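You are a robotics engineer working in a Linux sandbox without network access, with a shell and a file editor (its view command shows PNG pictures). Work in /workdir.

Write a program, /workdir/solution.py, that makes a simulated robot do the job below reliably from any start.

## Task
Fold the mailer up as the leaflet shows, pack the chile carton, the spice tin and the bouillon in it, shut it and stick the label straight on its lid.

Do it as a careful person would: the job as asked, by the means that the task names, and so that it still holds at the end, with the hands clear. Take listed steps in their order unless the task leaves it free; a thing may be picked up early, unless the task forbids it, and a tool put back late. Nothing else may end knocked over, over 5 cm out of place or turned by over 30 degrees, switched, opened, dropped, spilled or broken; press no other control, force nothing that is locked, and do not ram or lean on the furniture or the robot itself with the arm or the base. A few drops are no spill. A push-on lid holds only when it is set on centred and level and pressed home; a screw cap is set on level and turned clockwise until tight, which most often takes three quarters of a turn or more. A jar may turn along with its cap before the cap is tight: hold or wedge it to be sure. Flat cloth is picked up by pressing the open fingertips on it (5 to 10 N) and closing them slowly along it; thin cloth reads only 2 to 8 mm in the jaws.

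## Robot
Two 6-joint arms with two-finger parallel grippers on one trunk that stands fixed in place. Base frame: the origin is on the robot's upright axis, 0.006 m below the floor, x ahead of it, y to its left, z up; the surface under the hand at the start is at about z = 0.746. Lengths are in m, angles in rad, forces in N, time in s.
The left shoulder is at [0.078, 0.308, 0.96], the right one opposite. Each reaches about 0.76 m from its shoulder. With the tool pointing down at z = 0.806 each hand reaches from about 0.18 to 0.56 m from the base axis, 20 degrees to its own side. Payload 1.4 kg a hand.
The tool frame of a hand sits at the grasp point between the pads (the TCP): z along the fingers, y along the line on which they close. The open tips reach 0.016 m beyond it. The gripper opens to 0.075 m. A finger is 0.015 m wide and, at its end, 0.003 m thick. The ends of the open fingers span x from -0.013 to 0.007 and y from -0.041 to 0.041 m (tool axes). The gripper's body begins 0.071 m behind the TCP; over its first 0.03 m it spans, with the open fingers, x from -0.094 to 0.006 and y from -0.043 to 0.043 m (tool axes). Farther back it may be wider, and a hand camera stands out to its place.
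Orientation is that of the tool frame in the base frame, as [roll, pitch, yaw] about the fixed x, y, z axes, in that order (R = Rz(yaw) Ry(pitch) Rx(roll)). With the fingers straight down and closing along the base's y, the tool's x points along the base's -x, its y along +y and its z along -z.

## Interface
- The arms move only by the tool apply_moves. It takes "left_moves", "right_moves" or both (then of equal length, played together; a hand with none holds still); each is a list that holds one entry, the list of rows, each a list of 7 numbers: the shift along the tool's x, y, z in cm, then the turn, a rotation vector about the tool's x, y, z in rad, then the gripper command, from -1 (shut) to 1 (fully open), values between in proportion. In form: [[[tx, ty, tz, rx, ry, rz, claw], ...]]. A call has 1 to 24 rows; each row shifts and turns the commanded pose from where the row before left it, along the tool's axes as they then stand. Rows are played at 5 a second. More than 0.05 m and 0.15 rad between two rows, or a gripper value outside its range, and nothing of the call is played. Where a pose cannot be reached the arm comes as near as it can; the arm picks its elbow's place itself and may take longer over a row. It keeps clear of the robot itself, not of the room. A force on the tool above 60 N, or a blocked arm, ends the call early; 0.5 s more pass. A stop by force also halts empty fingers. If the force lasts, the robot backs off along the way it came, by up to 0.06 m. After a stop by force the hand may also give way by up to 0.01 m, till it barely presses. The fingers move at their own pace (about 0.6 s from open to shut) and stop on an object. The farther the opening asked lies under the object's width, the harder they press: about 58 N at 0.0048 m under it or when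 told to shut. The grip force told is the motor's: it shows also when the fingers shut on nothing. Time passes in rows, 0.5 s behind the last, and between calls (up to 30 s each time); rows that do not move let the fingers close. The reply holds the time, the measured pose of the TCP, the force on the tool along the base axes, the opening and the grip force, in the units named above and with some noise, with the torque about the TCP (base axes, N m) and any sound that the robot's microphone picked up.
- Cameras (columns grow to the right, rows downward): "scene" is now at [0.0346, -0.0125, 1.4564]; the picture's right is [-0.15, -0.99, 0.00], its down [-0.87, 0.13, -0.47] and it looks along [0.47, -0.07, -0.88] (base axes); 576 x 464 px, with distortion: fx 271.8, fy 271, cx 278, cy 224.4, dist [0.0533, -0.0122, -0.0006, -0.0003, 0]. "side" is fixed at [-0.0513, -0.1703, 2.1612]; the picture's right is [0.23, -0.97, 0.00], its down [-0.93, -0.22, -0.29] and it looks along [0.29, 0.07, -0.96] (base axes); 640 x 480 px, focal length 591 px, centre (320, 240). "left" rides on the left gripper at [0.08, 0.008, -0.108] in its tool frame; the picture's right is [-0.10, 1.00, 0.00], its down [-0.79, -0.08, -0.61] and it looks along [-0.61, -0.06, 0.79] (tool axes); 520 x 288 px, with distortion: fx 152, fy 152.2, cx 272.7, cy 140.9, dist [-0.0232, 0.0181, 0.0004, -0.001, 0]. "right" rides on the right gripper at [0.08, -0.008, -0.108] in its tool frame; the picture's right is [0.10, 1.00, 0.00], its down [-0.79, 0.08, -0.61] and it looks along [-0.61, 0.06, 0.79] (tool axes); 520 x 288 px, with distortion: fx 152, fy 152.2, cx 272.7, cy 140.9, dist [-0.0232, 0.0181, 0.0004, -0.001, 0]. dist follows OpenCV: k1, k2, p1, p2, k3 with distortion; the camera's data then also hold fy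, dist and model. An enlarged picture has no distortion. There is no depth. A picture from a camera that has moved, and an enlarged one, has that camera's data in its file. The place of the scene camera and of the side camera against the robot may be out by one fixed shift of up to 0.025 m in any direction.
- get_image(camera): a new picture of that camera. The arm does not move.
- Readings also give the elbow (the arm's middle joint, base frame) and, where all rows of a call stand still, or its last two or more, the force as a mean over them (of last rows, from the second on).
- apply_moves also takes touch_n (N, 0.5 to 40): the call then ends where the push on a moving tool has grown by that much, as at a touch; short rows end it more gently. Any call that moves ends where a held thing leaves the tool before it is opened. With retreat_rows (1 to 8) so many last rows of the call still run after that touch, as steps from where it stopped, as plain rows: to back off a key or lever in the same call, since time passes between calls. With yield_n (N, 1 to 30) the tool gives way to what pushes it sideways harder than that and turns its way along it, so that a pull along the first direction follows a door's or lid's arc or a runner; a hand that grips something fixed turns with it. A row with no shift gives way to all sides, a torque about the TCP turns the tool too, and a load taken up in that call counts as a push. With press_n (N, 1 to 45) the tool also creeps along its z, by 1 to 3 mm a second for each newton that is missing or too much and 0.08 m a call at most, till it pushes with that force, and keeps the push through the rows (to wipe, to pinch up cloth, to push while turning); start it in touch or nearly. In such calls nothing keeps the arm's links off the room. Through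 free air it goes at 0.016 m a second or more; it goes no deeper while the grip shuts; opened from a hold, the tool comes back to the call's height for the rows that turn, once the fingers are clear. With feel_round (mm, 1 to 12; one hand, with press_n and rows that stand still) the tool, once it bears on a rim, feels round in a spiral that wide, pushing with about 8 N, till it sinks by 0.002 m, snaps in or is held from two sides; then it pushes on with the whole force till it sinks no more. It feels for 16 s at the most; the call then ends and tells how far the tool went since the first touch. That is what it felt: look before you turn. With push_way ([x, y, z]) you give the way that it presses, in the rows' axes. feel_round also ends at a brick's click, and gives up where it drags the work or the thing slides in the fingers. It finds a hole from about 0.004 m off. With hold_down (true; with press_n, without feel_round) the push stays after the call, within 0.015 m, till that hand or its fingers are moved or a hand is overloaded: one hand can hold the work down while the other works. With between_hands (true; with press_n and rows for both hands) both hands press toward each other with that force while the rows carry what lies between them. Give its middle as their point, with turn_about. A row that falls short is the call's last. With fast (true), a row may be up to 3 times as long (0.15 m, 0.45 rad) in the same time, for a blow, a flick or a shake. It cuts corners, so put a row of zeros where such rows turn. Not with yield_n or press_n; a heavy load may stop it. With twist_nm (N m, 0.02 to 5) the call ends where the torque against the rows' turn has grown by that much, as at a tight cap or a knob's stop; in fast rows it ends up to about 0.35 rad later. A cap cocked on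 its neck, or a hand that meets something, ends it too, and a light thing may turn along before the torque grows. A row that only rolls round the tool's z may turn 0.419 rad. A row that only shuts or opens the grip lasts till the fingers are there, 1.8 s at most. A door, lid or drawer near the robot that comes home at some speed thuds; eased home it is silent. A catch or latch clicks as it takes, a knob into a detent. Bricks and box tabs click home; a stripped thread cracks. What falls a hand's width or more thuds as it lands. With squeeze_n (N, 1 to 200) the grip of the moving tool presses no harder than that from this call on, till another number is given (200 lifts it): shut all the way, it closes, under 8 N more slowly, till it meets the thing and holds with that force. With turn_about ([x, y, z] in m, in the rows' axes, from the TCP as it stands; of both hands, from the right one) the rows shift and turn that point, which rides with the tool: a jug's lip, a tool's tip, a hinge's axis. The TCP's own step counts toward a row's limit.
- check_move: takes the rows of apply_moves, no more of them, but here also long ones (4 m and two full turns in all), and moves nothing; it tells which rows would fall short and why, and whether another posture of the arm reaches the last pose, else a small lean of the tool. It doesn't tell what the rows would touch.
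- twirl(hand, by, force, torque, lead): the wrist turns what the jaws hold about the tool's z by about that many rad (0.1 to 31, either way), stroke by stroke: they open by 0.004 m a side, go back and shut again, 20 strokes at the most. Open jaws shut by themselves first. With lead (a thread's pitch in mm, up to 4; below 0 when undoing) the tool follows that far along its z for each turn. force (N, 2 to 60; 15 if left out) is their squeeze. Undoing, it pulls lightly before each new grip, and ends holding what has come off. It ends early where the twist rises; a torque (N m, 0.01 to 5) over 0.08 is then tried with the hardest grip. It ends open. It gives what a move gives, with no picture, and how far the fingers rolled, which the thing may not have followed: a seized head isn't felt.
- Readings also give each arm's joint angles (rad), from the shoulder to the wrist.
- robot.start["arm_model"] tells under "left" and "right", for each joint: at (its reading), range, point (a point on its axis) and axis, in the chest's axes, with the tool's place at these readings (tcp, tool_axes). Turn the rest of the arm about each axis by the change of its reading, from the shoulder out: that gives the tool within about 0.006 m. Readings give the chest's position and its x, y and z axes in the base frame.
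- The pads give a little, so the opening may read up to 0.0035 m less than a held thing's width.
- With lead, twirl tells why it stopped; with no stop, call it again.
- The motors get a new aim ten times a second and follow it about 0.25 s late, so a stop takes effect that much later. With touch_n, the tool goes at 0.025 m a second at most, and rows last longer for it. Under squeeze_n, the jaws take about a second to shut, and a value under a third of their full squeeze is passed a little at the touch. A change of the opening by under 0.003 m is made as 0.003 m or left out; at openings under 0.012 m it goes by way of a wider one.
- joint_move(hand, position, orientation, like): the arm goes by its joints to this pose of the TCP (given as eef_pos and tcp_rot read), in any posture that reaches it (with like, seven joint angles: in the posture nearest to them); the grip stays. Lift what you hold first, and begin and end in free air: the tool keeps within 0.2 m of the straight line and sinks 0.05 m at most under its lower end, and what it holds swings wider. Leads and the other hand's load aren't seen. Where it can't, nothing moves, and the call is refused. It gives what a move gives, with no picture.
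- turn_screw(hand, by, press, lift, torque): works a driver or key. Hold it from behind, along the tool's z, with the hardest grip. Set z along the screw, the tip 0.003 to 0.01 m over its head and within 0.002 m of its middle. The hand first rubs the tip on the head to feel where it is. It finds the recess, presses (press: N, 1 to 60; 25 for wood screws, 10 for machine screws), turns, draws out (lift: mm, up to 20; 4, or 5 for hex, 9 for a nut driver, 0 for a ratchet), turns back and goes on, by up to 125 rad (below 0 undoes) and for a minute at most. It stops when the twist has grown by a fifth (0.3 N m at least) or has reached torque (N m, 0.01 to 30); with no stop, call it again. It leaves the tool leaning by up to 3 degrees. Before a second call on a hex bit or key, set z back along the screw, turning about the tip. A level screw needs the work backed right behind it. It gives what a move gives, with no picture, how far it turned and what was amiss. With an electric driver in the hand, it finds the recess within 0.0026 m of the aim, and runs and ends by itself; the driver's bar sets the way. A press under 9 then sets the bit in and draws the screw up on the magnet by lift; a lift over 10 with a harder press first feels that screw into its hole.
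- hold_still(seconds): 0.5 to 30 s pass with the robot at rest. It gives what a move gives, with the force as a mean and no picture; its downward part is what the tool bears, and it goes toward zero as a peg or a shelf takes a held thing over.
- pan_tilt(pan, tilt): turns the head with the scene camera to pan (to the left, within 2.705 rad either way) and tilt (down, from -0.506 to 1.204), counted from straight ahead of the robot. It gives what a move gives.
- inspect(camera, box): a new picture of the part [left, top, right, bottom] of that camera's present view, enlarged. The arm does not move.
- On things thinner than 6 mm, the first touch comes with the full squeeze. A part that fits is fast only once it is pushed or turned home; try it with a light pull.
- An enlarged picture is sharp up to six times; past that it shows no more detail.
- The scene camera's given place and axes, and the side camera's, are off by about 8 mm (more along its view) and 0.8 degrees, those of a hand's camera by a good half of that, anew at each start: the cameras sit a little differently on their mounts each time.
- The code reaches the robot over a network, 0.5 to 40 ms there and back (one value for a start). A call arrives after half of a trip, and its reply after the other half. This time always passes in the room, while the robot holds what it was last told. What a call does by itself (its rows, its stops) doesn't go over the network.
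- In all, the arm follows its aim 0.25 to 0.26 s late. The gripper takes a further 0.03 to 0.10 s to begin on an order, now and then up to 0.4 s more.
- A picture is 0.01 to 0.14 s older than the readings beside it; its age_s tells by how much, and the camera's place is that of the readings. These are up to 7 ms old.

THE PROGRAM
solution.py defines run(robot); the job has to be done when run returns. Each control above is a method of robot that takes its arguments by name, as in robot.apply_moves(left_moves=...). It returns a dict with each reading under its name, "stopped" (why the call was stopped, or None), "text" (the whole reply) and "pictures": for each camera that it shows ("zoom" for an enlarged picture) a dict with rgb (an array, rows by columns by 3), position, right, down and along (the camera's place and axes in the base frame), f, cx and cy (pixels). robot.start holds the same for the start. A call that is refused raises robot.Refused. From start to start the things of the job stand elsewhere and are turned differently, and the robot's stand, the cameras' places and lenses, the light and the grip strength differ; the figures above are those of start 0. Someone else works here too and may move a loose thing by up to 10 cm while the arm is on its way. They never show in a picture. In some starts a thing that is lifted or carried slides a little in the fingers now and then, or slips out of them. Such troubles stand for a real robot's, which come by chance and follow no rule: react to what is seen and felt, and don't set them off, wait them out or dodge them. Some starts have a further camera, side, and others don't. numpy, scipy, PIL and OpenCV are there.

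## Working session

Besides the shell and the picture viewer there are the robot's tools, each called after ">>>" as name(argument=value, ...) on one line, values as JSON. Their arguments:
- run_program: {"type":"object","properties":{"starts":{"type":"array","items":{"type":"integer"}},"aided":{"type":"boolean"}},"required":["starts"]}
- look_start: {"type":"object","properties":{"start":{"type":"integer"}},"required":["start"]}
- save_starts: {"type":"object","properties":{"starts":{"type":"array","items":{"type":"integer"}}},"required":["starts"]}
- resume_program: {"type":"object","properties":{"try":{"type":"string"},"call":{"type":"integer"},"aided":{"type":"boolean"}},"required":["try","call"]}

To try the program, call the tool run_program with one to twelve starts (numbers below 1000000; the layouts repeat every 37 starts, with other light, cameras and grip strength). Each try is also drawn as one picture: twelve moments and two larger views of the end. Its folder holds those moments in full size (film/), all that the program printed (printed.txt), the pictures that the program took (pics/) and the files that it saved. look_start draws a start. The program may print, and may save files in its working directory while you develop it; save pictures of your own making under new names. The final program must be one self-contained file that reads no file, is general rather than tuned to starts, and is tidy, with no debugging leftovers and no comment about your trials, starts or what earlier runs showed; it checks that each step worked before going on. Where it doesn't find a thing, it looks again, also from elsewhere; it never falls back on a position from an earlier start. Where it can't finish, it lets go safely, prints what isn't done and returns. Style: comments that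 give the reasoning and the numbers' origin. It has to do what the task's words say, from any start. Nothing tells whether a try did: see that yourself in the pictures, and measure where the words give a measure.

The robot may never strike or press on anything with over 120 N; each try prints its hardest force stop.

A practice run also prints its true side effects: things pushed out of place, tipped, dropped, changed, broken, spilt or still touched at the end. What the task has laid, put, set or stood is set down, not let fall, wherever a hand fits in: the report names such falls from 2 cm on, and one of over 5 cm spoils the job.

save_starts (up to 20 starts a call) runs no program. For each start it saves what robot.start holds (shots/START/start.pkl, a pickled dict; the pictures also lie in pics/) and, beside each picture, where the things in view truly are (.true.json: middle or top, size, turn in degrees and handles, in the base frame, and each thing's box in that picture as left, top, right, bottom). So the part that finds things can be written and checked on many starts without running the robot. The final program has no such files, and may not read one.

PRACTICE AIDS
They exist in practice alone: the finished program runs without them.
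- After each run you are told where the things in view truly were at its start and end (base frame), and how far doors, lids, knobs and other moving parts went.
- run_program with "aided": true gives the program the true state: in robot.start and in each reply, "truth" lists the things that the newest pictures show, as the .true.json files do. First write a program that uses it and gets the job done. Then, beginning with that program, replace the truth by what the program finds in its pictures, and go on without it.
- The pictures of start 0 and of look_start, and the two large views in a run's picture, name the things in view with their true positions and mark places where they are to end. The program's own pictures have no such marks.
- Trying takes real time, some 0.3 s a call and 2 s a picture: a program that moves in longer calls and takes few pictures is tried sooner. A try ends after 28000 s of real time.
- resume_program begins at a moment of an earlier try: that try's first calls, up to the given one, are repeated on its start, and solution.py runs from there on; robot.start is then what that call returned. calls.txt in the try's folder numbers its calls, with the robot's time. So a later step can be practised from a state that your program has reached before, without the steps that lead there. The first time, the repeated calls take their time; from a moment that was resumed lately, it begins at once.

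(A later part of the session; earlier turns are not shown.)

```bash
cd /workdir && cat src/50_fold.py
```

```text
# ------------------------------------------------------- folding up the tray

# A crease springs back to about 0.58 of the angle at which it was held for some seconds. So each is folded to
# about 150 degrees to rest at 90. The steps below give mm and degrees in the mailer's frame, and forces in N.

class Fold(Manoeuvre):
    """A manoeuvre that is to leave some creases at these angles; the first of them at no less than `least`."""

    def __init__(self, arm, make, touch, leaves, least, play=Job.move, **free):
        super().__init__(arm, make, touch, **free)
        self.leaves, self.least, self.play, self.crease = leaves, least, play, next(iter(leaves))
        self.tries = 0
        self.secure = lambda: True      # what else has to hold


def swaying(**leans):
    """Settings for a hand's lean at the start of a manoeuvre and at its end."""
    return leans | {"last_" + name: value for name, value in leans.items()}


def swayed(arm, leans, share):
    share = np.clip(share, 0, 1)
    return leaning(arm, *((1 - share) * leans[name] + share * leans["last_" + name] for name in ("out", "back", "spin")))


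def moved(steps, shift):
    return [Step(shifted(step.pose, shift), step.push, step.opening, step.rows, step.folds) for step in steps]


def pressing(x, y, force):
    """A way to hold the mailer: pressed on the table, where that is clear of the other hand's steps."""
    def hold(job, arm, beside):
        def make(x, y, out, back, spin):
            above, near, on = (job.mailer.hand((x, y, z), leaning(arm, out, back, spin)) for z in (30, 10, 3))
            return [Step(above, opening=0), Step(near, rows=2), Step(on, rows=3), Step(on, counter - force * EZ)]

        # The table's friction alone takes only about 9 N, so the hold also pulls against half of the other hand's push.
        pushes = np.array([NO_PUSH] + [step.push for step in beside if step.push is not None])
        counter = (pushes.max(0) + pushes.min(0)) * (-0.5, -0.5, 0)
        *steps, last = job.steps_for(Manoeuvre(arm, make, x=x, y=y, out=(30, 0, 42), back=(15, -15, 35), spin=(0, -90, 130)), beside)
        job.reach(arm, steps[0])
        job.move(arm, steps[1:], rest=0)
        if arm.pose[2, 3] > arm.goal[2, 3] + 0.012:
            raise Trouble("something is in the holding hand's way")
        # The robot calls a press that needs too great a lead "blocked" and lets off: then press less.
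        for less in (0, 5, 10):
            if not job.hands.move({arm: Step(last.pose, last.push + less * EZ, rows=4)}):
                break

    return hold


def fold_in_turn(job, hold, *folds):
    """Make some folds with one hand while the other holds the mailer."""
    mailer, arm = job.mailer, folds[0].arm

    def left_to_do():
        return [fold for fold in folds if mailer.angles[fold.crease] < fold.least or not fold.secure()]

    def attempt():
        making_room(job)
        todo, before, steps = left_to_do(), dict(mailer.angles), []
        for fold in todo:
            steps += job.steps_for(fold)
            mailer.angles |= fold.leaves
        mailer.angles = before
        job.steadying = job.other(arm)
        hold(job, job.steadying, steps)
        job.look_if_still()
        for fold in todo:
            first, *steps = job.steps_for(fold)
            job.reach(arm, first)
            fold.tries += 1
            fold.play(job, arm, steps)
            mailer.angles |= fold.leaves
            job.park(arm)
            if fold is not todo[-1]:
                job.look(fold.leaves)
            if fold in left_to_do():
                break

    insist(job, "fold the " + " and the ".join(fold.crease for fold in folds), lambda: not left_to_do(), attempt,
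           [name for fold in folds for name in fold.leaves], tries=5 + len(folds))


def prise(job, arm, edge, lift, tries):
    """The tip is blunt and cannot wedge under flat card. So it lifts the edge by friction, by `lift` mm, and eases off:
    the crease's own friction then keeps the edge a good mm off the table, which is enough for the tip.
    Tells how far the table and the edge were felt to be from where they were expected."""
    def go(*steps, rest=0):
        job.move(arm, moved(steps, felt), rest=rest)
        return (arm.pose - arm.goal)[:3, 3]

    felt, inward, rise = np.zeros(3), job.mailer.way(edge.inward), -1
    felt += (go(edge.step(-3 - tries, 8), edge.step(-2 - tries, -2, (0, -1)), rest=2) - 2 * MM) * EZ
    felt += np.clip(go(edge.step(0, rise, (3.5, 0)), rest=2) @ inward - MM, -4 * MM, 0) * inward
    top = arm.pose[2, 3] + lift * MM
    while rise < lift + 8 and (short := (top - arm.pose[2, 3]) / MM) > 0.5:      # the joints stick, so go by the readings
        rise += max(short, 1.2)
        go(edge.step(0, rise, (3.5, 0), rows=2))
    go(edge.step(0, rise, rows=8), edge.step(-4.5, rise, rows=4), edge.step(-3.5, -2, (0, -1)), edge.step(0, -2, (5, -1)))
    return felt


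def front_wall_lift(job, arm):
    def edge_at(x):
        return Edge(job.mailer, (arm.sign * x, -129.4), EY, arm.sign * EX, fork=38, ramp=9)

    def make(x, ramp, lean):
        def behind(angle, force=5.8, radius=None):
            # As the wall rises the tip also draws toward the crease, and so works its way under.
            run, rise = polar(radius or np.interp(angle, (0, 10, 60), (62, 61, 50)), angle)
            return edge_at(x).step(63 - run, rise, polar(force, np.interp(angle, (0, 25, 60, 150), (-5, 32, 25, -60))),
                                   np.interp(angle, (60, 100), (ramp, 10)), np.interp(angle, (25, 100), (0, lean)),
                                   folds={"front wall": angle})

        now = job.mailer.angles["front wall"]
        first = edge_at(x).step(-6, 30) if now < 5 else moved([behind(max(now - 20, 0), 0, 75)], 0.02 * EZ)[0]
        pushes = [behind(angle) for angle in (0, 10, 25, 40, 55, 70, 90, 110, 128) if angle > now - 25]
        # Past 145 degrees the ears would buckle.
        return [first, *pushes, *behind(144).held(15), behind(115, 3), behind(90, 0), behind(57, 0)]

    def play(job, arm, steps):
        if job.mailer.angles["front wall"] < 5:
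            steps = moved(steps, prise(job, arm, edge_at(fold.settings["x"]), (3.4, 2.7, 2)[fold.tries % 3], fold.tries))
            job.push_along({arm: steps[:4]}, arm)
            del steps[:4]
        job.move(arm, steps)

    fold = Fold(arm, make, {"front wall": 40}, {"front wall": 83, "left front ear": -5, "right front ear": -5}, 76, play,
                x=(26, 24, 40), ramp=(22, 12, 24), lean=(25, 0, 35))
    return fold


def by_front_wall(job, arm, beside):
    """A way to hold the mailer once its front wall is up; this also sets that wall upright."""
    def make(x, lean):
        above, on = (on_front_wall(job.mailer, arm, x, lean, radius) for radius in (85, 36))
        return [Step(above, opening=0.03), Step(on), Step(on_front_wall(job.mailer, arm, x, lean, 36, 90), -15 * EZ, 0.003)]

    above, on, down = job.steps_for(Manoeuvre(arm, make, {"front wall": 50, "lid": 0}, x=(25, 0, 65), lean=(20, 0, 38)), beside)
    job.reach(arm, above)
    job.move(arm, [on], rest=0)
    job.grip(arm, 35)
    job.move(arm, [Step(shifted(down.pose, (arm.pose - on.pose)[:3, 3]), down.push, rows=3)])
    job.mailer.angles["front wall"] = 90


TIPPED = frame(pos=0.2 * EX) @ frame(turn(EY, 13 * DEG)) @ frame(pos=-0.2 * EX)       # about the right edge


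def blank_tipping(job, place):
    """Lift the blank's left side by its front wall, draw it to a place and set it down."""
    mailer = job.mailer

    def make(x, lean):
        def at(pose, **more):
            return on_front_wall(Mailer(pose, mailer.angles), job.right, x, lean, **more)

        return [Step(at(mailer.pose, radius=85), opening=0.04), Step(at(mailer.pose), rows=3),
                Step(at(mailer.pose @ TIPPED), opening=0, rows=5), Step(at(place @ TIPPED)),
                Step(at(place, angle=80), rows=6), Step(at(place, angle=80), opening=0.04, rows=3), Step(at(place, radius=85, angle=80))]

    return Manoeuvre(job.right, make, {"front wall": 40}, x=(30, 25, 60), lean=(15, 0, 35))


def on_lower_finger(mailer, y, ahead, back=14, load=0, out=0):
    """The open left hand with the lid on its lower finger, at some angle of the back wall. That finger's inner face is level:
    the loose blank would slide off a finger's back."""
    folds = {"back wall": back, "lid": 10 * load}
    lid = mailer.folded(folds)["lid"]
    at = carry(lid, np.array([-70, y, -2]) * MM) / MM - (*polar(out, ahead), 0)
    rot = pointing((*polar(1, ahead), 0), (0, -1, (14 - back) / 200))
    return Step(mailer.hand(at, rot, (6, 37, 0)), mailer.way(2.5 * load * lid[:3, 2]), 0.074, 2, folds if load else None)


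def start_back_wall(job):
    """The back wall has no free edge, so it is raised by the lid. To let a left finger in under that, past the weak
    crease of the wing, the right hand tips the blank up; then it changes over to holding the floor."""
    def entering(y, ahead):
        return [on_lower_finger(flat, y, ahead, out=out) for out in (95, 0)]

    mailer, left, right = job.mailer, job.left, job.right
    making_room(job)
    tipping = job.steps_for(blank_tipping(job, job.work_place))
    job.reach(right, tipping[0])
    job.look_if_still()
    job.move(right, tipping[1:2])
    job.grip(right, 30)
    job.steadying, lag = right, right.pose - right.goal
    job.move(right, tipping[2:4])
    flat = Mailer(shifted(job.work_place, (right.pose - right.goal - lag)[:3, 3] * (1, 1, 0)))
    entry = Manoeuvre(left, entering, {"left lid wing": 90, "lid": 90}, y=(205, 195, 225), ahead=(10, 0, 35))
    try:
        mailer.pose = flat.pose @ TIPPED
        near, under = job.steps_for(entry)
        job.reach(left, near)
    finally:
        mailer.pose = flat.pose
    job.move(left, [under], rest=0)
    job.move(right, tipping[4:])
    right.holding, mailer.angles["back wall"] = False, 14
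    lifting = ((25, 0.7), (38, 1), (52, 1), (64, 1), (64, 1), (48, 0.5), (24, 0), (20, 0, 95))
    pressing((0, -40, 50), (10, -15, 30), 22)(job, right, [on_lower_finger(mailer, *entry.settings.values(), *at) for at in lifting])
    job.look()
    job.move(left, [on_lower_finger(mailer, *entry.settings.values(), *at) for at in lifting])
    mailer.angles["back wall"] = 33


def under_lid(mailer, back, ahead, down, load=1.0, out=0):
    """The left fingers under the lid, with the back wall at some angle. They are level, so as to spare the wing's weak crease."""
    folds = {"back wall": back, "lid": load * np.interp(back, (0, 31, 70, 125), (0, 10, 10, 4)), "left lid wing": 25 * load * (back < 60)}
    lid = mailer.folded(folds)["lid"]
    x, depth = np.interp(back, (12, 25, 50), (-108, -80, -70)), np.interp(back, (12, 50), (10, 5))
    y = np.interp(back, (70, 125), (205, 135))      # at last by its crease, or it would bend down on the front wall
    at = carry(lid, np.array([x, y, -depth]) * MM) / MM
    push = mailer.way(350 / (y - 66.5) * load * min(1, back / 31) * lid[:3, 2])
    rot = pointing((*polar(1, ahead), -np.interp(back, (12, 25, 40, 80, 125), (0.3, 0.05, 0, 0.1, down))), -EY)
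    return Step(mailer.hand(at - (*polar(out, ahead), 0), rot), push, 0, folds=folds)


def back_wall_push(job):
    def make(ahead, last_ahead, down):
        def at(back, **more):
            return under_lid(job.mailer, back, np.interp(back, (50, 110), (ahead, last_ahead)), down, **more)

        now = job.mailer.angles["back wall"]
        steps = moved([at(now - 7, load=0, out=out) for out in (100, 0)], 0)
        steps += [at(back, load=min((back - now) / 35, 1)) for back in (55, 70, 85, 100, 115, 130) if back > now]
        return steps + at(148).held(15) + [at(120, load=0.7), at(105, load=0.4), at(90, load=0.2), at(73, load=0), at(73, load=0, out=100)]

    return Fold(job.left, make, {"left lid wing": 120, "lid": 40}, {"back wall": 83, "lid": 0, "left back ear": -5, "right back ear": -5},
                76, ahead=(10, 0, 35), last_ahead=(-10, -25, 15), down=(0.5, 0.2, 0.9))


def ear_push(job, arm, end):
    """Push an ear round with the shut fingers; `end` is -1 at the front wall and 1 at the back wall.
    The push is low and far out: higher up it would tip the wall, till the ear's corner locked on the card below."""
    mailer, name = job.mailer, f"{arm.side} {'front' if end < 0 else 'back'} ear"

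    def make(**leans):
        def behind(angle, force=0.0, up=0):
            ear = mailer.folded({name: angle})[name]
            at = carry(ear, np.array([arm.sign * 151, end * 88, -6]) * MM) / MM
            return Step(mailer.hand(at + up * EZ, swayed(arm, leans, angle / 155)), mailer.way(force * ear[:3, 2]), 0,
                        folds={name: max(angle, now)})

        now = mailer.angles[name]
        *pushes, last = (behind(angle, 1.4) for angle in np.linspace(now, 157, 7))
        return [behind(now - 25, up=55), behind(now - 25), *pushes, *last.held(4), behind(118), behind(76), behind(76, up=55)]

    return Fold(arm, make, {f"{arm.side} front ear": 60, f"{arm.side} back ear": 60, name: 3}, {name: 90}, 72,
                **swaying(out=(20, 0, 55), back=(10, -25, 35), spin=(0, -90, 130)))


def back_wall_nudge(job, arm):
    """Folding the ears has drawn the back wall outward, which lifts them too high for the side walls to close over
    them. A folded crease stays where it is put within some degrees, so a nudge at the top sets it upright again."""
    mailer = job.mailer

    def make(x, out, back, spin):
        def behind(angle, load=0, up=0):
            folds = {"back wall": max(angle, now), "lid": 14 * load, "tuck flap": 4 * load}
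            at = carry(mailer.folded(folds | {"back wall": angle})["tuck flap"], np.array([arm.sign * x, 298, -6]) * MM) / MM
            return Step(mailer.hand(at + up * EZ, leaning(arm, out, back, spin)), mailer.way(-0.55 * load * EY), 0, 2, folds)

        now = mailer.angles["back wall"]
        clear = min(now, 85) - 5
        return [behind(clear, up=35), behind(clear), *behind(93 + 3 * fold.tries, 1).held(1), behind(clear), behind(clear, up=35)]

    def play(job, arm, steps):
        job.move(arm, steps)
        fold.least -= 3     # what a nudge cannot give has to do

    fold = Fold(arm, make, {"tuck flap": 35}, {"back wall": 87}, 86, play, x=(72, 40, 74), out=(40, 0, 70), back=(10, -15, 40), spin=(0, -90, 130))
    return fold


def side_folds(arm, outer, rolled):
    return {arm.side + " outer wall": outer, arm.side + " wall top": rolled / 2, arm.side + " inner wall": rolled / 2}


def on_inner_wall(outer, rolled, along):
    """Where (mm out and up) a point on the inner wall's back is, so far from its crease, and the wall's heading."""
    heading = outer + rolled
    return (103.3, 0) + np.sum([polar(63, outer), polar(6.9, outer + rolled / 2), polar(along, heading),
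                                polar(2.5, heading - 90)], axis=0), heading


def side_lift(job, arm):
    """Raise a side's outer wall, with the inner wall as its handle."""
    def edge_at(y):
        return Edge(job.mailer, (arm.sign * 234.7, y), -arm.sign * EX, -EY)

    def make(y, lean):
        def under(outer, load=1.0, up=0):
            rolled = 0.8 * load * min(outer, 36)
            (x, z), heading = on_inner_wall(outer, rolled, 45)
            return edge.step(234.7 - x, max(z - np.interp(heading, (10, 45), (12, 0)), 3) + up,
                             polar(2.2 * load * min(outer / 31, 1), 90 - heading), np.clip(105 - heading, 10, 45),
                             np.interp(outer, (0, 60), (0, lean)), 1, side_folds(arm, outer, rolled))

        edge = edge_at(y)
        return [edge.step(-6, 30), edge.step(0, -1, (3, -0.5)), edge.step(3, 5, (2, 1), 25), *map(under, (12, 25, 40, 58, 75)),
                *under(90).held(3), under(72, 0.6), under(54, 0.2), under(54, 0.2, 45)]

    def play(job, arm, steps):
        job.move(arm, moved(steps, prise(job, arm, edge_at(fold.settings["y"]), 4.5, fold.tries)))

    fold = Fold(arm, make, {arm.side + " inner wall": 60}, side_folds(arm, 54, 8), 30, play, y=(-3, -10, 10), lean=(18, 0, 35))
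    return fold


def side_roll(job, arm):
    """Roll an inner wall over the ears with the inner finger; the outer one comes down behind the outer wall."""
    mailer = job.mailer

    def make(y, back):
        def finger(x, z, out, opening, which):
            rot = leaning(arm, out, back)
            return mailer.hand((arm.sign * x, y, z), rot, (0, np.sign(rot[0, 1]) * arm.sign * which * opening / 2, 0))

        def over(outer, rolled, load=1.0, off=0):
            (x, z), heading = on_inner_wall(outer, rolled, np.interp(rolled, (110, 156), (46, 56)))
            x, z = np.add((x, z), polar(off, heading - 90))
            opening = min(np.interp(heading, (100, 150), (30, 72)), np.interp(heading, (180, 215), (122 if fresh else 107, 107)) - x * (heading > 140))
            # At last the outer finger takes the sideways part of the push.
            sideways, upward = polar(load * np.interp(rolled, (0, 40, 180), (0, 2.5, 3.5)), heading + 90)
            return Step(finger(x, z, np.interp(heading, (100, 180, 240), (30, 15, 3)), opening, -1),
                        mailer.way((arm.sign * min(sideways, 0), 0, upward)), opening * MM, 2, side_folds(arm, outer, rolled))

        def behind(outer):
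            x, z = np.add((103.3, 0), polar(54, outer - 3))
            return Step(finger(x, z, 42, 56, 1), NO_PUSH, 0.056, 2, side_folds(arm, outer, rolled))

        outer, top, inner = (mailer.angles[name] for name in side_folds(arm, 0, 0))
        rolled = top + inner
        fresh = rolled < 45
        if fresh:
            steps = [over(outer, rolled, 0, 20), over(outer, rolled, 0, 3), over((outer + 90) / 2, rolled + 15, 0.7)]
        else:       # it has sprung open again, and would now run into the ears if the outer wall were not set up first
            steps = [behind(angle) for angle in np.linspace(outer - 12, 92, 4)]
        steps += [over(90, angle) for angle in np.linspace(max(rolled, 30), 156, 8)]
        return steps + [Step(finger(100, z, 0, 0, 0), -force * EZ, 0.03, 3, side_folds(arm, 90, 180)) for z, force in ((12, 0), (12, 24), (90, 0))]

    # Unless the tabs are in their slots, the outer wall springs back to about 50 degrees.
    touch = dict.fromkeys([*side_folds(arm, 0, 0), arm.side + " front ear", arm.side + " back ear"], 80)
    fold, clicks = Fold(arm, make, touch, side_folds(arm, 90, 180), 80, y=(-5, -30, 10), back=(15, 0, 30)), job.hands.clicks + 2
    fold.play = lambda job, arm, steps: roll_and_lock(job, arm, steps, clicks)
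    fold.secure = lambda: job.hands.clicks >= clicks or fold.tries >= 3
    return fold


def roll_and_lock(job, arm, steps, clicks):
    """`clicks` is how many will have been heard once both tabs are home."""
    def squeeze(step, force):
        if job.hands.move({arm: step}, rest=5, squeeze_n=force):     # the robot may take the layers' snapping together for a loss
            job.hands.move({arm: step}, rest=5)

    *rolling, low, pressed, high = steps
    arm.holding = True
    job.move(arm, rolling[:-4], rest=0)
    job.move(arm, rolling[-4:], rest=0, touch_n=35)
    if arm.pose[2, 3] > arm.goal[2, 3] + 0.03:
        raise Trouble("the inner wall has caught on an ear")
    # The tabs jam on the floor 20 mm short of their slots. Pulling up and rocking the hand lifts them along.
    for out in (6, -4, 9, -6, 12, -6, 12):
        squeeze(Step(frame(turn(job.mailer.way(EY), arm.sign * out * DEG) @ low.pose[:3, :3], low.pose[:3, 3]), 11 * EZ, 0, 3), 200)
        if arm.width < 0.0112:      # three layers of card
            # The inner wall gets the most of a downward push just as the loosening grip begins to slip.
            for force in (200, 30, 22, 16, 12, 9):
                if job.hands.clicks < clicks:
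                    squeeze(Step(pressed.pose, pressed.push, rows=3), force)
            break
    job.move(arm, [Step(low.pose, NO_PUSH, rows=5), *(Step(step.pose, opening=arm.width + 0.02, rows=3) for step in (low, high))])
    arm.holding = False


def front_wall(job):
    making_room(job)
    arm = job.left if job.mailer.pose[1, 3] > 0.02 else job.right
    # The hold is in line with the push, or that would turn the blank.
    fold_in_turn(job, pressing((arm.sign * 20, *sorted((0, arm.sign * 30))), (10, -10, 28), 28), front_wall_lift(job, arm))


def back_wall(job):
    insist(job, "lift the back wall", lambda: job.mailer.angles["back wall"] > 22, lambda: start_back_wall(job), ["back wall", "left lid wing"])
    fold_in_turn(job, pressing((138, 125, 160), (0, -30, 30), 30), back_wall_push(job))


ON_FLOOR = pressing((0, -60, 60), (0, -35, 35), 20)


def ears(job):
    for arm in (job.right, job.left):
        fold_in_turn(job, ON_FLOOR, *(ear_push(job, arm, end) for end in (-1, 1)))


def sides(job):
    for arm in (job.right, job.left):
        fold_in_turn(job, ON_FLOOR, side_lift(job, arm))
        fold_in_turn(job, by_front_wall, back_wall_nudge(job, arm), side_roll(job, arm))
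        locked = side_folds(arm, 90, 180) | {f"{arm.side} {end} ear": 90 for end in ("front", "back")}
        job.mailer.angles |= locked
        job.covered |= set(locked)
    job.mailer.angles |= {"front wall": 90, "back wall": 90}
    job.covered |= {"front wall", "back wall"}
```

```bash
cd /workdir && cat src/45_move.py src/47_job.py src/70_run.py
```

```text
# ------------------------------------------------------------ planned moves

NO_PUSH = np.zeros(3)


def is_firm(push):
    return push is not None and np.linalg.norm(push) > 5


class Manoeuvre:
    """Steps for one arm that depend on some settings, each (preferred, least, most), which planning may vary."""

    def __init__(self, arm, make, touch={}, **free):
        self.arm, self.make, self.touch, self.free = arm, make, touch, free
        self.settings, self.performed = None, False

    def steps(self):
        return self.make(**self.settings)


class Mover:
    """Plans and plays moves that keep clear of the room and of the other arm."""

    def __init__(self, hands, room):
        self.hands, self.room, self.mailer = hands, room, room.mailer
        self.left, self.right = hands.left, hands.right
        self.steadying = None       # the arm that last held the mailer for the other

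    def other(self, arm):
        return self.left if arm is self.right else self.right

    def balls_of(self, arm, steps=None):
        """The balls that cover an arm along some steps, or else as it stands: in its true and in its commanded postures."""
        states = [(arm.roughly(step.pose)[0], step.push) for step in steps or ()] or [(arm.aim, arm.push)]
        real, commanded = [q for q, _ in states], [q + arm.lead_for(q, push) for q, push in states if is_firm(push)]
        return [np.reshape([arm_balls(arm, q) for q in postures], (-1, len(BALL_RADII), 3)) for postures in (real, commanded)]

    def strains(self, arm, steps, touch={}, beside=None):
        """The worst strains along some steps. `beside` are steps that the other arm takes meanwhile or later."""
        other, opening, worst = self.other(arm), (arm.claw + 1) * 0.0375, {}
        others = self.balls_of(other, beside)
        swept = [flap for step in beside or () if step.folds for flap in raised_flaps(self.mailer, step.folds)]
        for step in steps:
            opening = opening if step.opening is None else step.opening
            q, margin = arm.roughly(step.pose)
            flaps = raised_flaps(self.mailer, step.folds) + (swept if step is steps[-1] else [])
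            strains = self.room.strains(arm, step.pose, q, opening, flaps, others, touch)
            if is_firm(step.push):
                # The robot checks its commanded posture, which under a firm push is well off the true one.
                strains |= self.room.body_strains(arm_balls(arm, q + arm.lead_for(q, step.push)), others, real=False)
            for name, strain in (strains | {"reach": 150 * max(0.12 - margin, 0)}).items():
                worst[name] = max(worst.get(name, 0), strain)
        return worst

    def plan(self, manoeuvre, beside=None):
        """Choose a manoeuvre's settings; gives the strain that is left."""
        def cost(settings):
            return sum(self.strains(manoeuvre.arm, manoeuvre.make(**settings), manoeuvre.touch, beside).values())

        manoeuvre.settings = search(cost, manoeuvre.free, manoeuvre.settings)
        return cost(manoeuvre.settings)

    def easiest(self, manoeuvres):
        return min(((self.plan(manoeuvre), manoeuvre) for manoeuvre in manoeuvres), key=lambda planned: planned[0])

    def steps_for(self, manoeuvre, beside=None):
        self.plan(manoeuvre, beside)
        return manoeuvre.steps()

    def rest_pose(self, arm):
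        return frame(pointing(-EZ, -EX), (0.3, -arm.sign * 0.36, self.room.table + 0.2))

    def way_strains(self, arm, postures, opening):
        """The strains all along a way through some postures."""
        flaps, others = raised_flaps(self.mailer), self.balls_of(self.other(arm))
        passed = [q for a, b in zip(postures, postures[1:]) for q in np.linspace(a, b, int(np.abs(b - a).max() / 0.06) + 2)]
        poses = [arm.chain.pose(q + arm.offsets) @ TIP for q in passed]
        lowest = min(poses[0][2, 3], poses[-1][2, 3], self.room.table + 0.04) - 5 * MM
        return np.array([max(lowest - pose[2, 3], 0) / MM + sum(self.room.strains(arm, pose, q, opening, flaps, others, load=arm.load).values())
                         for pose, q in zip(poses, passed)])

    def clear_way(self, arm, pose, opening):
        """The postures to pass on the way to a pose. Plain ways are tried first, then ways over random places near
        both ends, and then the best one is varied, till no part of it is tighter than its ends."""
        def allowed(q):
            return np.clip(q, *(arm.chain.limits + (0.12, -0.12)).T)

        def aside(at, back=0.09, shift=(0, 0, 0)):
            return allowed(arm.roughly(shifted(at @ frame(pos=-back * EZ), shift))[0])

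        def anywhere(at):
            return aside(at, random.uniform(0, 0.12), random.uniform((-0.08, -0.1, 0), (0.03, 0.1, 0.12)))

        def ways():
            yield from ([], [aside(pose)], [aside(here)], [aside(here), aside(pose)], [aside(here), home, aside(pose)])
            yield from ([anywhere(here), *[home][:count % 2], anywhere(pose)] for count in range(20))
            yield from ([allowed(q + random.normal(0, 0.15, 6) * (random.random() < 0.6)) for q in best or [home]] for _ in range(80))

        here, home, random = arm.goal, arm.roughly(self.rest_pose(arm))[0], np.random.default_rng(0)
        least, best = np.inf, None
        for way in (way for way in ways() if all(arm.chain.solve(arm.chain.pose(q))[1] > 0.05 for q in way)):
            strains = self.way_strains(arm, [arm.aim, *way, arm.roughly(pose)[0]], opening)
            if strains @ strains < least:
                least, best = strains @ strains, way
                if np.all(strains < 2 + np.maximum(np.minimum.accumulate(strains), np.minimum.accumulate(strains[::-1])[::-1])):
                    break
        return best

    def travel(self, arm, pose, opening=None, rest=0):
        """Go through free air to a pose."""
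        way = self.clear_way(arm, pose, max(arm.width, (arm.claw + 1) * 0.0375, opening or 0))
        self.move(arm, [Step(via, opening=opening) for via in (*map(arm.true_pose, way), pose)], pace=0.04, by_joints=True, rest=rest)

    def reach(self, arm, step):
        self.travel(arm, step.pose, step.opening, rest=1)
        if np.linalg.norm(arm.pose[:3, 3] - arm.goal[:3, 3]) > 0.015:
            raise Trouble(f"something is in the {arm.side} hand's way")

    def parked(self, arm):
        return np.allclose(arm.goal, self.rest_pose(arm), atol=0.03)

    def park(self, *arms):
        for arm in arms:
            if not self.parked(arm):
                self.travel(arm, self.rest_pose(arm), rest=2)

    def withdraw(self, *arms):
        """Let off any push, let go, lift the fingers and park; a hand that holds the mailer down goes last."""
        for arm in sorted(arms, key=lambda arm: arm is self.steadying):
            if not self.parked(arm):
                opened = [Step(arm.goal, opening=arm.width + 0.028, rows=4)] * arm.holding
                lifted = Step(shifted(arm.goal, (0.085 if arm.holding else 0.03) * EZ), rows=2)
                self.hands.move({arm: [Step(arm.goal, NO_PUSH, rows=3), *opened, lifted]}, rest=0)
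                self.park(arm)
            arm.holding = False

    def move_both(self, paths, **options):
        if min(arm.roughly(step.pose)[1] for arm, steps in paths.items() for step in steps) < -0.08:
            raise Trouble("that is out of reach")
        stopped = self.hands.move(paths, **options)
        if stopped:
            self.room.caution += 5 * MM * ("meet" in stopped or "reach" in stopped)
            raise Trouble(stopped)

    def move(self, arm, steps, **options):
        self.move_both({arm: steps}, **options)

    def push_along(self, paths, arm):
        """Take steps in which one arm works against a spring of uncertain force. Where it falls short it pushes
        harder from then on, by the 0.2 N a mm with which the arms give way."""
        more = 0
        for index, step in enumerate(paths[arm]):
            for _ in range(3):
                pushed = Step(step.pose, step.push + more * unit(step.push), rows=step.rows)
                self.move_both({mover: [steps[index]] for mover, steps in paths.items()} | {arm: [pushed]})
                short = (step.pose - arm.pose)[:3, 3] @ unit(step.push) / MM
                if short < 2.5:
                    break
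                more += 0.2 * min(short, 6)
            if short < -2 * np.linalg.norm(step.push):      # nothing takes up the push
                raise Trouble(f"the {arm.side} fingers have slipped off")
            self.mailer.angles |= step.folds

    def perform(self, manoeuvre):
        first, *steps = self.steps_for(manoeuvre)
        self.reach(manoeuvre.arm, first)
        self.move(manoeuvre.arm, steps, rest=0)
        manoeuvre.performed = True
        self.park(manoeuvre.arm)

    def grip(self, arm, force):
        arm.claw, arm.holding = -1.0, True
        self.move(arm, [Step(arm.goal, rows=5)], squeeze_n=force)

    def wait(self, seconds):
        self.hands.robot.hold_still(seconds=seconds)


# ---------------------------------------------- keeping track of the things

ROUGH_TABLE = 0.742     # from the robot's description, to about 0.01 m; the calibration measures it


class Job(Mover):
    """Moves the arms, and keeps up what is known of the mailer and of the things around it."""

    def __init__(self, robot):
        super().__init__(Hands(robot), Room(Mailer(frame(pos=ROUGH_TABLE * EZ)), ROUGH_TABLE))
        self.eyes = Eyes(self.hands, self.room)
        self.covered = set()        # creases that no longer show
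        self.hiding = []            # the corners, in its frame, of things that lie in or on the mailer
        self.seen_angles = dict(self.mailer.angles)
        self.work_place = None      # the pose in which the blank is to be folded

    def lookouts(self):
        """Cameras to look with (None is the head's): as they stand, and then with each hand somewhere else."""
        yield from (None, self.left, self.right)
        for shift in ((0.02, 0.2, 0), (0.14, -0.04, 0), (-0.02, -0.1, 0.03)):
            for arm in (self.left, self.right):
                self.travel(arm, shifted(self.rest_pose(arm), np.multiply(shift, (1, arm.sign, 1))))
                yield from (None, arm)

    def recheck(self, name, camera=None, thing=None):
        """Look closely where a thing is thought to be, and tell whether it is there; None if that place is hidden."""
        thing = thing or self.room.things[name]
        view = self.eyes.view(camera, thing.corners(0.03), [name])
        if name in PACKS:
            shown, (match, pose) = share_shown(view, thing), fit_pack(view, name, thing)
        else:
            shown, (match, pose) = share_shown(view, thing.label()), fit_feeder(view, thing)
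        found = bool(match > (0.75 if name in PACKS else 0.87)) if shown > 0.6 else None
        if found:
            self.room.things[name] = type(thing)(pose, 2 * thing.half)
        return found

    def has_moved(self, name, camera=None):
        before = self.room.things[name].corners()
        return self.recheck(name, camera) is False or np.abs(self.room.things[name].corners() - before).max() > 0.01

    def update(self, name):
        if self.recheck(name) is False:
            self.find(name)
            self.park(self.left, self.right)

    def find(self, name):
        """Find a pack or the feeder, wherever it is."""
        if name in self.room.things and self.recheck(name):
            return
        for camera in self.lookouts():
            view = self.eyes.view(camera, wanted=[name])
            score, thing = seek_pack(view, self.room.table, name, PACKS[name]) if name in PACKS else seek_feeder(view, self.room.table)
            if score > 0.25 and self.recheck(name, camera, thing):
                return
        raise Trouble(f"the {name} is not to be seen")

    def find_leaflet(self):
        """It only has to be kept clear of: if it does not show, it is not where the hands work."""
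        sightings = []
        for camera in (None, self.right):
            view = self.eyes.view(camera, wanted=["leaflet"])
            view.open *= 1 - cv2.dilate(view.paint(self.mailer.looks(view.pose[:3, 3])), np.ones((9, 9)))
            sightings.append(seek_leaflet(view, self.room.table))
        score, leaflet = max(sightings, key=lambda sighting: sighting[0])
        if score > 0.33:
            self.room.things["leaflet"] = leaflet

    def look(self, expected={}):
        """Measure the mailer's place and creases. `expected` are the angles of those that were just worked.
        From above alone, heights are uncertain: so parked hands also look, from the sides."""
        mailer = self.mailer
        mailer.angles |= expected
        standing = {flap.name for flap in raised_flaps(mailer)} | set(expected)
        creases = [name for name in PANELS if name in standing - self.covered and "wall top" not in name]
        unsure = [name for name in creases if name in expected or expected and "wing" in name]      # a touch will turn a wing
        cameras = [None] + [arm for arm in (self.left, self.right) if creases and self.parked(arm)]
        before = {name: self.seen_angles[name] for name in creases}
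        for count, guess in enumerate(Mailer(mailer.pose, mailer.angles | angles) for angles in ({}, {}, before)):
            if count:
                guess.pose = seek_mailer(self.eyes.view(), guess, (place_of(guess.pose), (0.15, 0.15, 60 * DEG)))[1]
            space = around(np.vstack([guess.corners(), Mailer(guess.pose, guess.angles | before).corners()]), 0.03)
            views = [self.eyes.view(camera, space) for camera in cameras]
            for view in views:
                view.open *= 1 if view is views[0] else 0.6     # the hands' places are known less well
                for corners in self.hiding:
                    view.open *= 1 - view.paint([(carry(guess.pose, corners), 1)])
            match, seen = fit_mailer(views, guess, creases, unsure)
            if match > 0.85:
                mailer.pose, mailer.angles, self.seen_angles = seen.pose, seen.angles, dict(seen.angles)
                return
        raise Trouble("the mailer does not look as it should")

    def look_if_still(self):
        """Look again once a hand has arrived: someone may have moved the mailer meanwhile."""
        before = self.mailer.pose
        self.look()
        if np.linalg.norm(place_of(inverse(before) @ self.mailer.pose) * (1, 1, 0.1)) > 0.012:
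            raise Trouble("the mailer has moved")


def insist(job, what, done, act, creases=(), tries=3):
    """Do a step, and again as long as the pictures do not show it done. `creases` are those that it may move."""
    for _ in range(tries):
        if done():
            return
        try:
            act()
        except Trouble as trouble:
            print(f"While trying to {what}: {trouble}.")
        job.withdraw(job.left, job.right)
        job.look({name: job.mailer.angles[name] for name in creases})
    if not done():
        raise Trouble(f"could not {what}")


def survey(job):
    """Find everything roughly, with the hands out of the view."""
    job.hands.move({arm: Step(job.rest_pose(arm), opening=0) for arm in (job.left, job.right)}, pace=0.04, by_joints=True)
    job.hands.robot.pan_tilt(pan=0, tilt=1.05)
    job.wait(1)
    for camera in job.lookouts():
        score, job.mailer.pose = seek_mailer(job.eyes.view(camera), job.mailer, ANYWHERE)
        if score > 0.65:
            break
    else:
        raise Trouble("the flat mailer is not to be seen")
    job.find_leaflet()
    job.find("label feeder")
    job.park(job.left, job.right)


def viewing_poses(job, arm, count):
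    """Poses of a hand, as varied as those it will work in, from which its camera sees much of the blank's outline."""
    random, poses = np.random.default_rng(1), []
    outline, view = carry(job.mailer.pose, EDGE_POINTS), job.eyes.view(arm)
    for _ in range(4000):
        along = np.multiply(random.uniform((-0.5, -0.4, -1), (0.8, 1, -1)), (1, arm.sign, 1))
        at = random.uniform((0.27, -0.24, 0.065), (0.54, 0.03, 0.13)) * (1, arm.sign, 1) + job.mailer.pose[:3, 3] * (0, 0.6, 1)
        pose = frame(pointing(along, turn(EZ, arm.sign * random.uniform(-1.2, 2.4)) @ -EX), at)
        shown = view.shows(view.project(outline, pose @ arm.mount), 10) & (np.linalg.norm(outline - at, axis=1) < 0.32)
        if shown.sum() > 130 and sum(job.strains(arm, [Step(pose)]).values()) == 0:
            poses.append(pose)
        if len(poses) == count:
            break
    return poses


def photograph_blank(job, arm):
    """Shots of the blank for fit_errors, and where the fingers' end shows in them."""
    poses, shots, views, correction = viewing_poses(job, arm, 18), [], [], NO_MOVE
    while poses:
        job.travel(arm, poses.pop(np.argmin([np.abs(arm.roughly(pose)[0] - arm.aim).max() for pose in poses])), rest=2)
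        view = job.eyes.view(arm)
        view.pose = view.told @ correction
        views.append(view)
        spread = locate_camera(view, job.mailer)
        if spread is not None:
            correction = inverse(view.told) @ view.pose
            shots.append((arm, arm.q, arm.way, inverse(job.mailer.pose) @ view.pose, spread))
    job.park(arm)
    if len(shots) < 10:
        raise Trouble(f"the {arm.side} camera does not show the flat mailer clearly")
    corner = np.array([5.5, 0, -0.5]) * MM      # the fingers' foremost point as the camera sees them
    return shots, (corner, view.ray(finger_apex(views, view.project(corner, arm.mount))))


def calibrate(job):
    """The fingertips are up to 20 mm from where they are read, and the card's edge is 3 mm high. So the flat blank serves
    as a pattern to measure the errors of both arms and of the head's camera."""
    mailer, arms = job.mailer, (job.left, job.right)
    job.look()
    before = mailer.corners()
    taken = {arm: photograph_blank(job, arm) for arm in arms}
    job.look()
    if np.abs(mailer.corners() - before).max() > 2 * MM:
        raise Trouble("the mailer was moved while it served as a pattern")
    measured = fit_errors([shot for arm in arms for shot in taken[arm][0]], mailer.pose, {arm: taken[arm][1] for arm in arms})
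    mailer.pose, job.eyes.fix = measured, measured @ inverse(mailer.pose) @ job.eyes.fix
    for arm in arms:
        arm.goal = arm.true_pose(arm.aim, arm.way)
    view = job.eyes.view(points=around(mailer.corners(), 0.02))
    if locate_camera(view, mailer) is None:
        raise Trouble("the head's camera does not show the flat mailer clearly")
    job.eyes.fix = view.pose @ inverse(job.eyes.whole["scene"].told)
    job.room.table, job.room.slack = mailer.pose[2, 3] - CARD / 2, 0


def getting_ready(job):
    survey(job)
    insist(job, "measure the arms' errors", lambda: job.room.slack == 0, lambda: calibrate(job))
    job.find_leaflet()
    for name in ("label feeder", *PACKS):
        job.find(name)
    job.park(job.left, job.right)


# ------------------------------------------------------------- the whole job

STAGES = {"finding the things": getting_ready, "the front wall": front_wall, "the back wall": back_wall, "the ears": ears,
          "the side walls": sides, "packing": packing, "the lid's flaps": lid_flaps, "shutting the lid": shutting, "the label": labelling}


def run(robot):
    job, todo = Job(robot), dict(STAGES)
    try:
        for name, stage in STAGES.items():
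            stage(job)
            del todo[name]
    except (Trouble, robot.Refused) as trouble:
        print(f"Giving up: {trouble}. Not done: {', '.join(todo)}.")
    for arm in (job.left, job.right):
        with suppress(Trouble):
            job.withdraw(arm)
```

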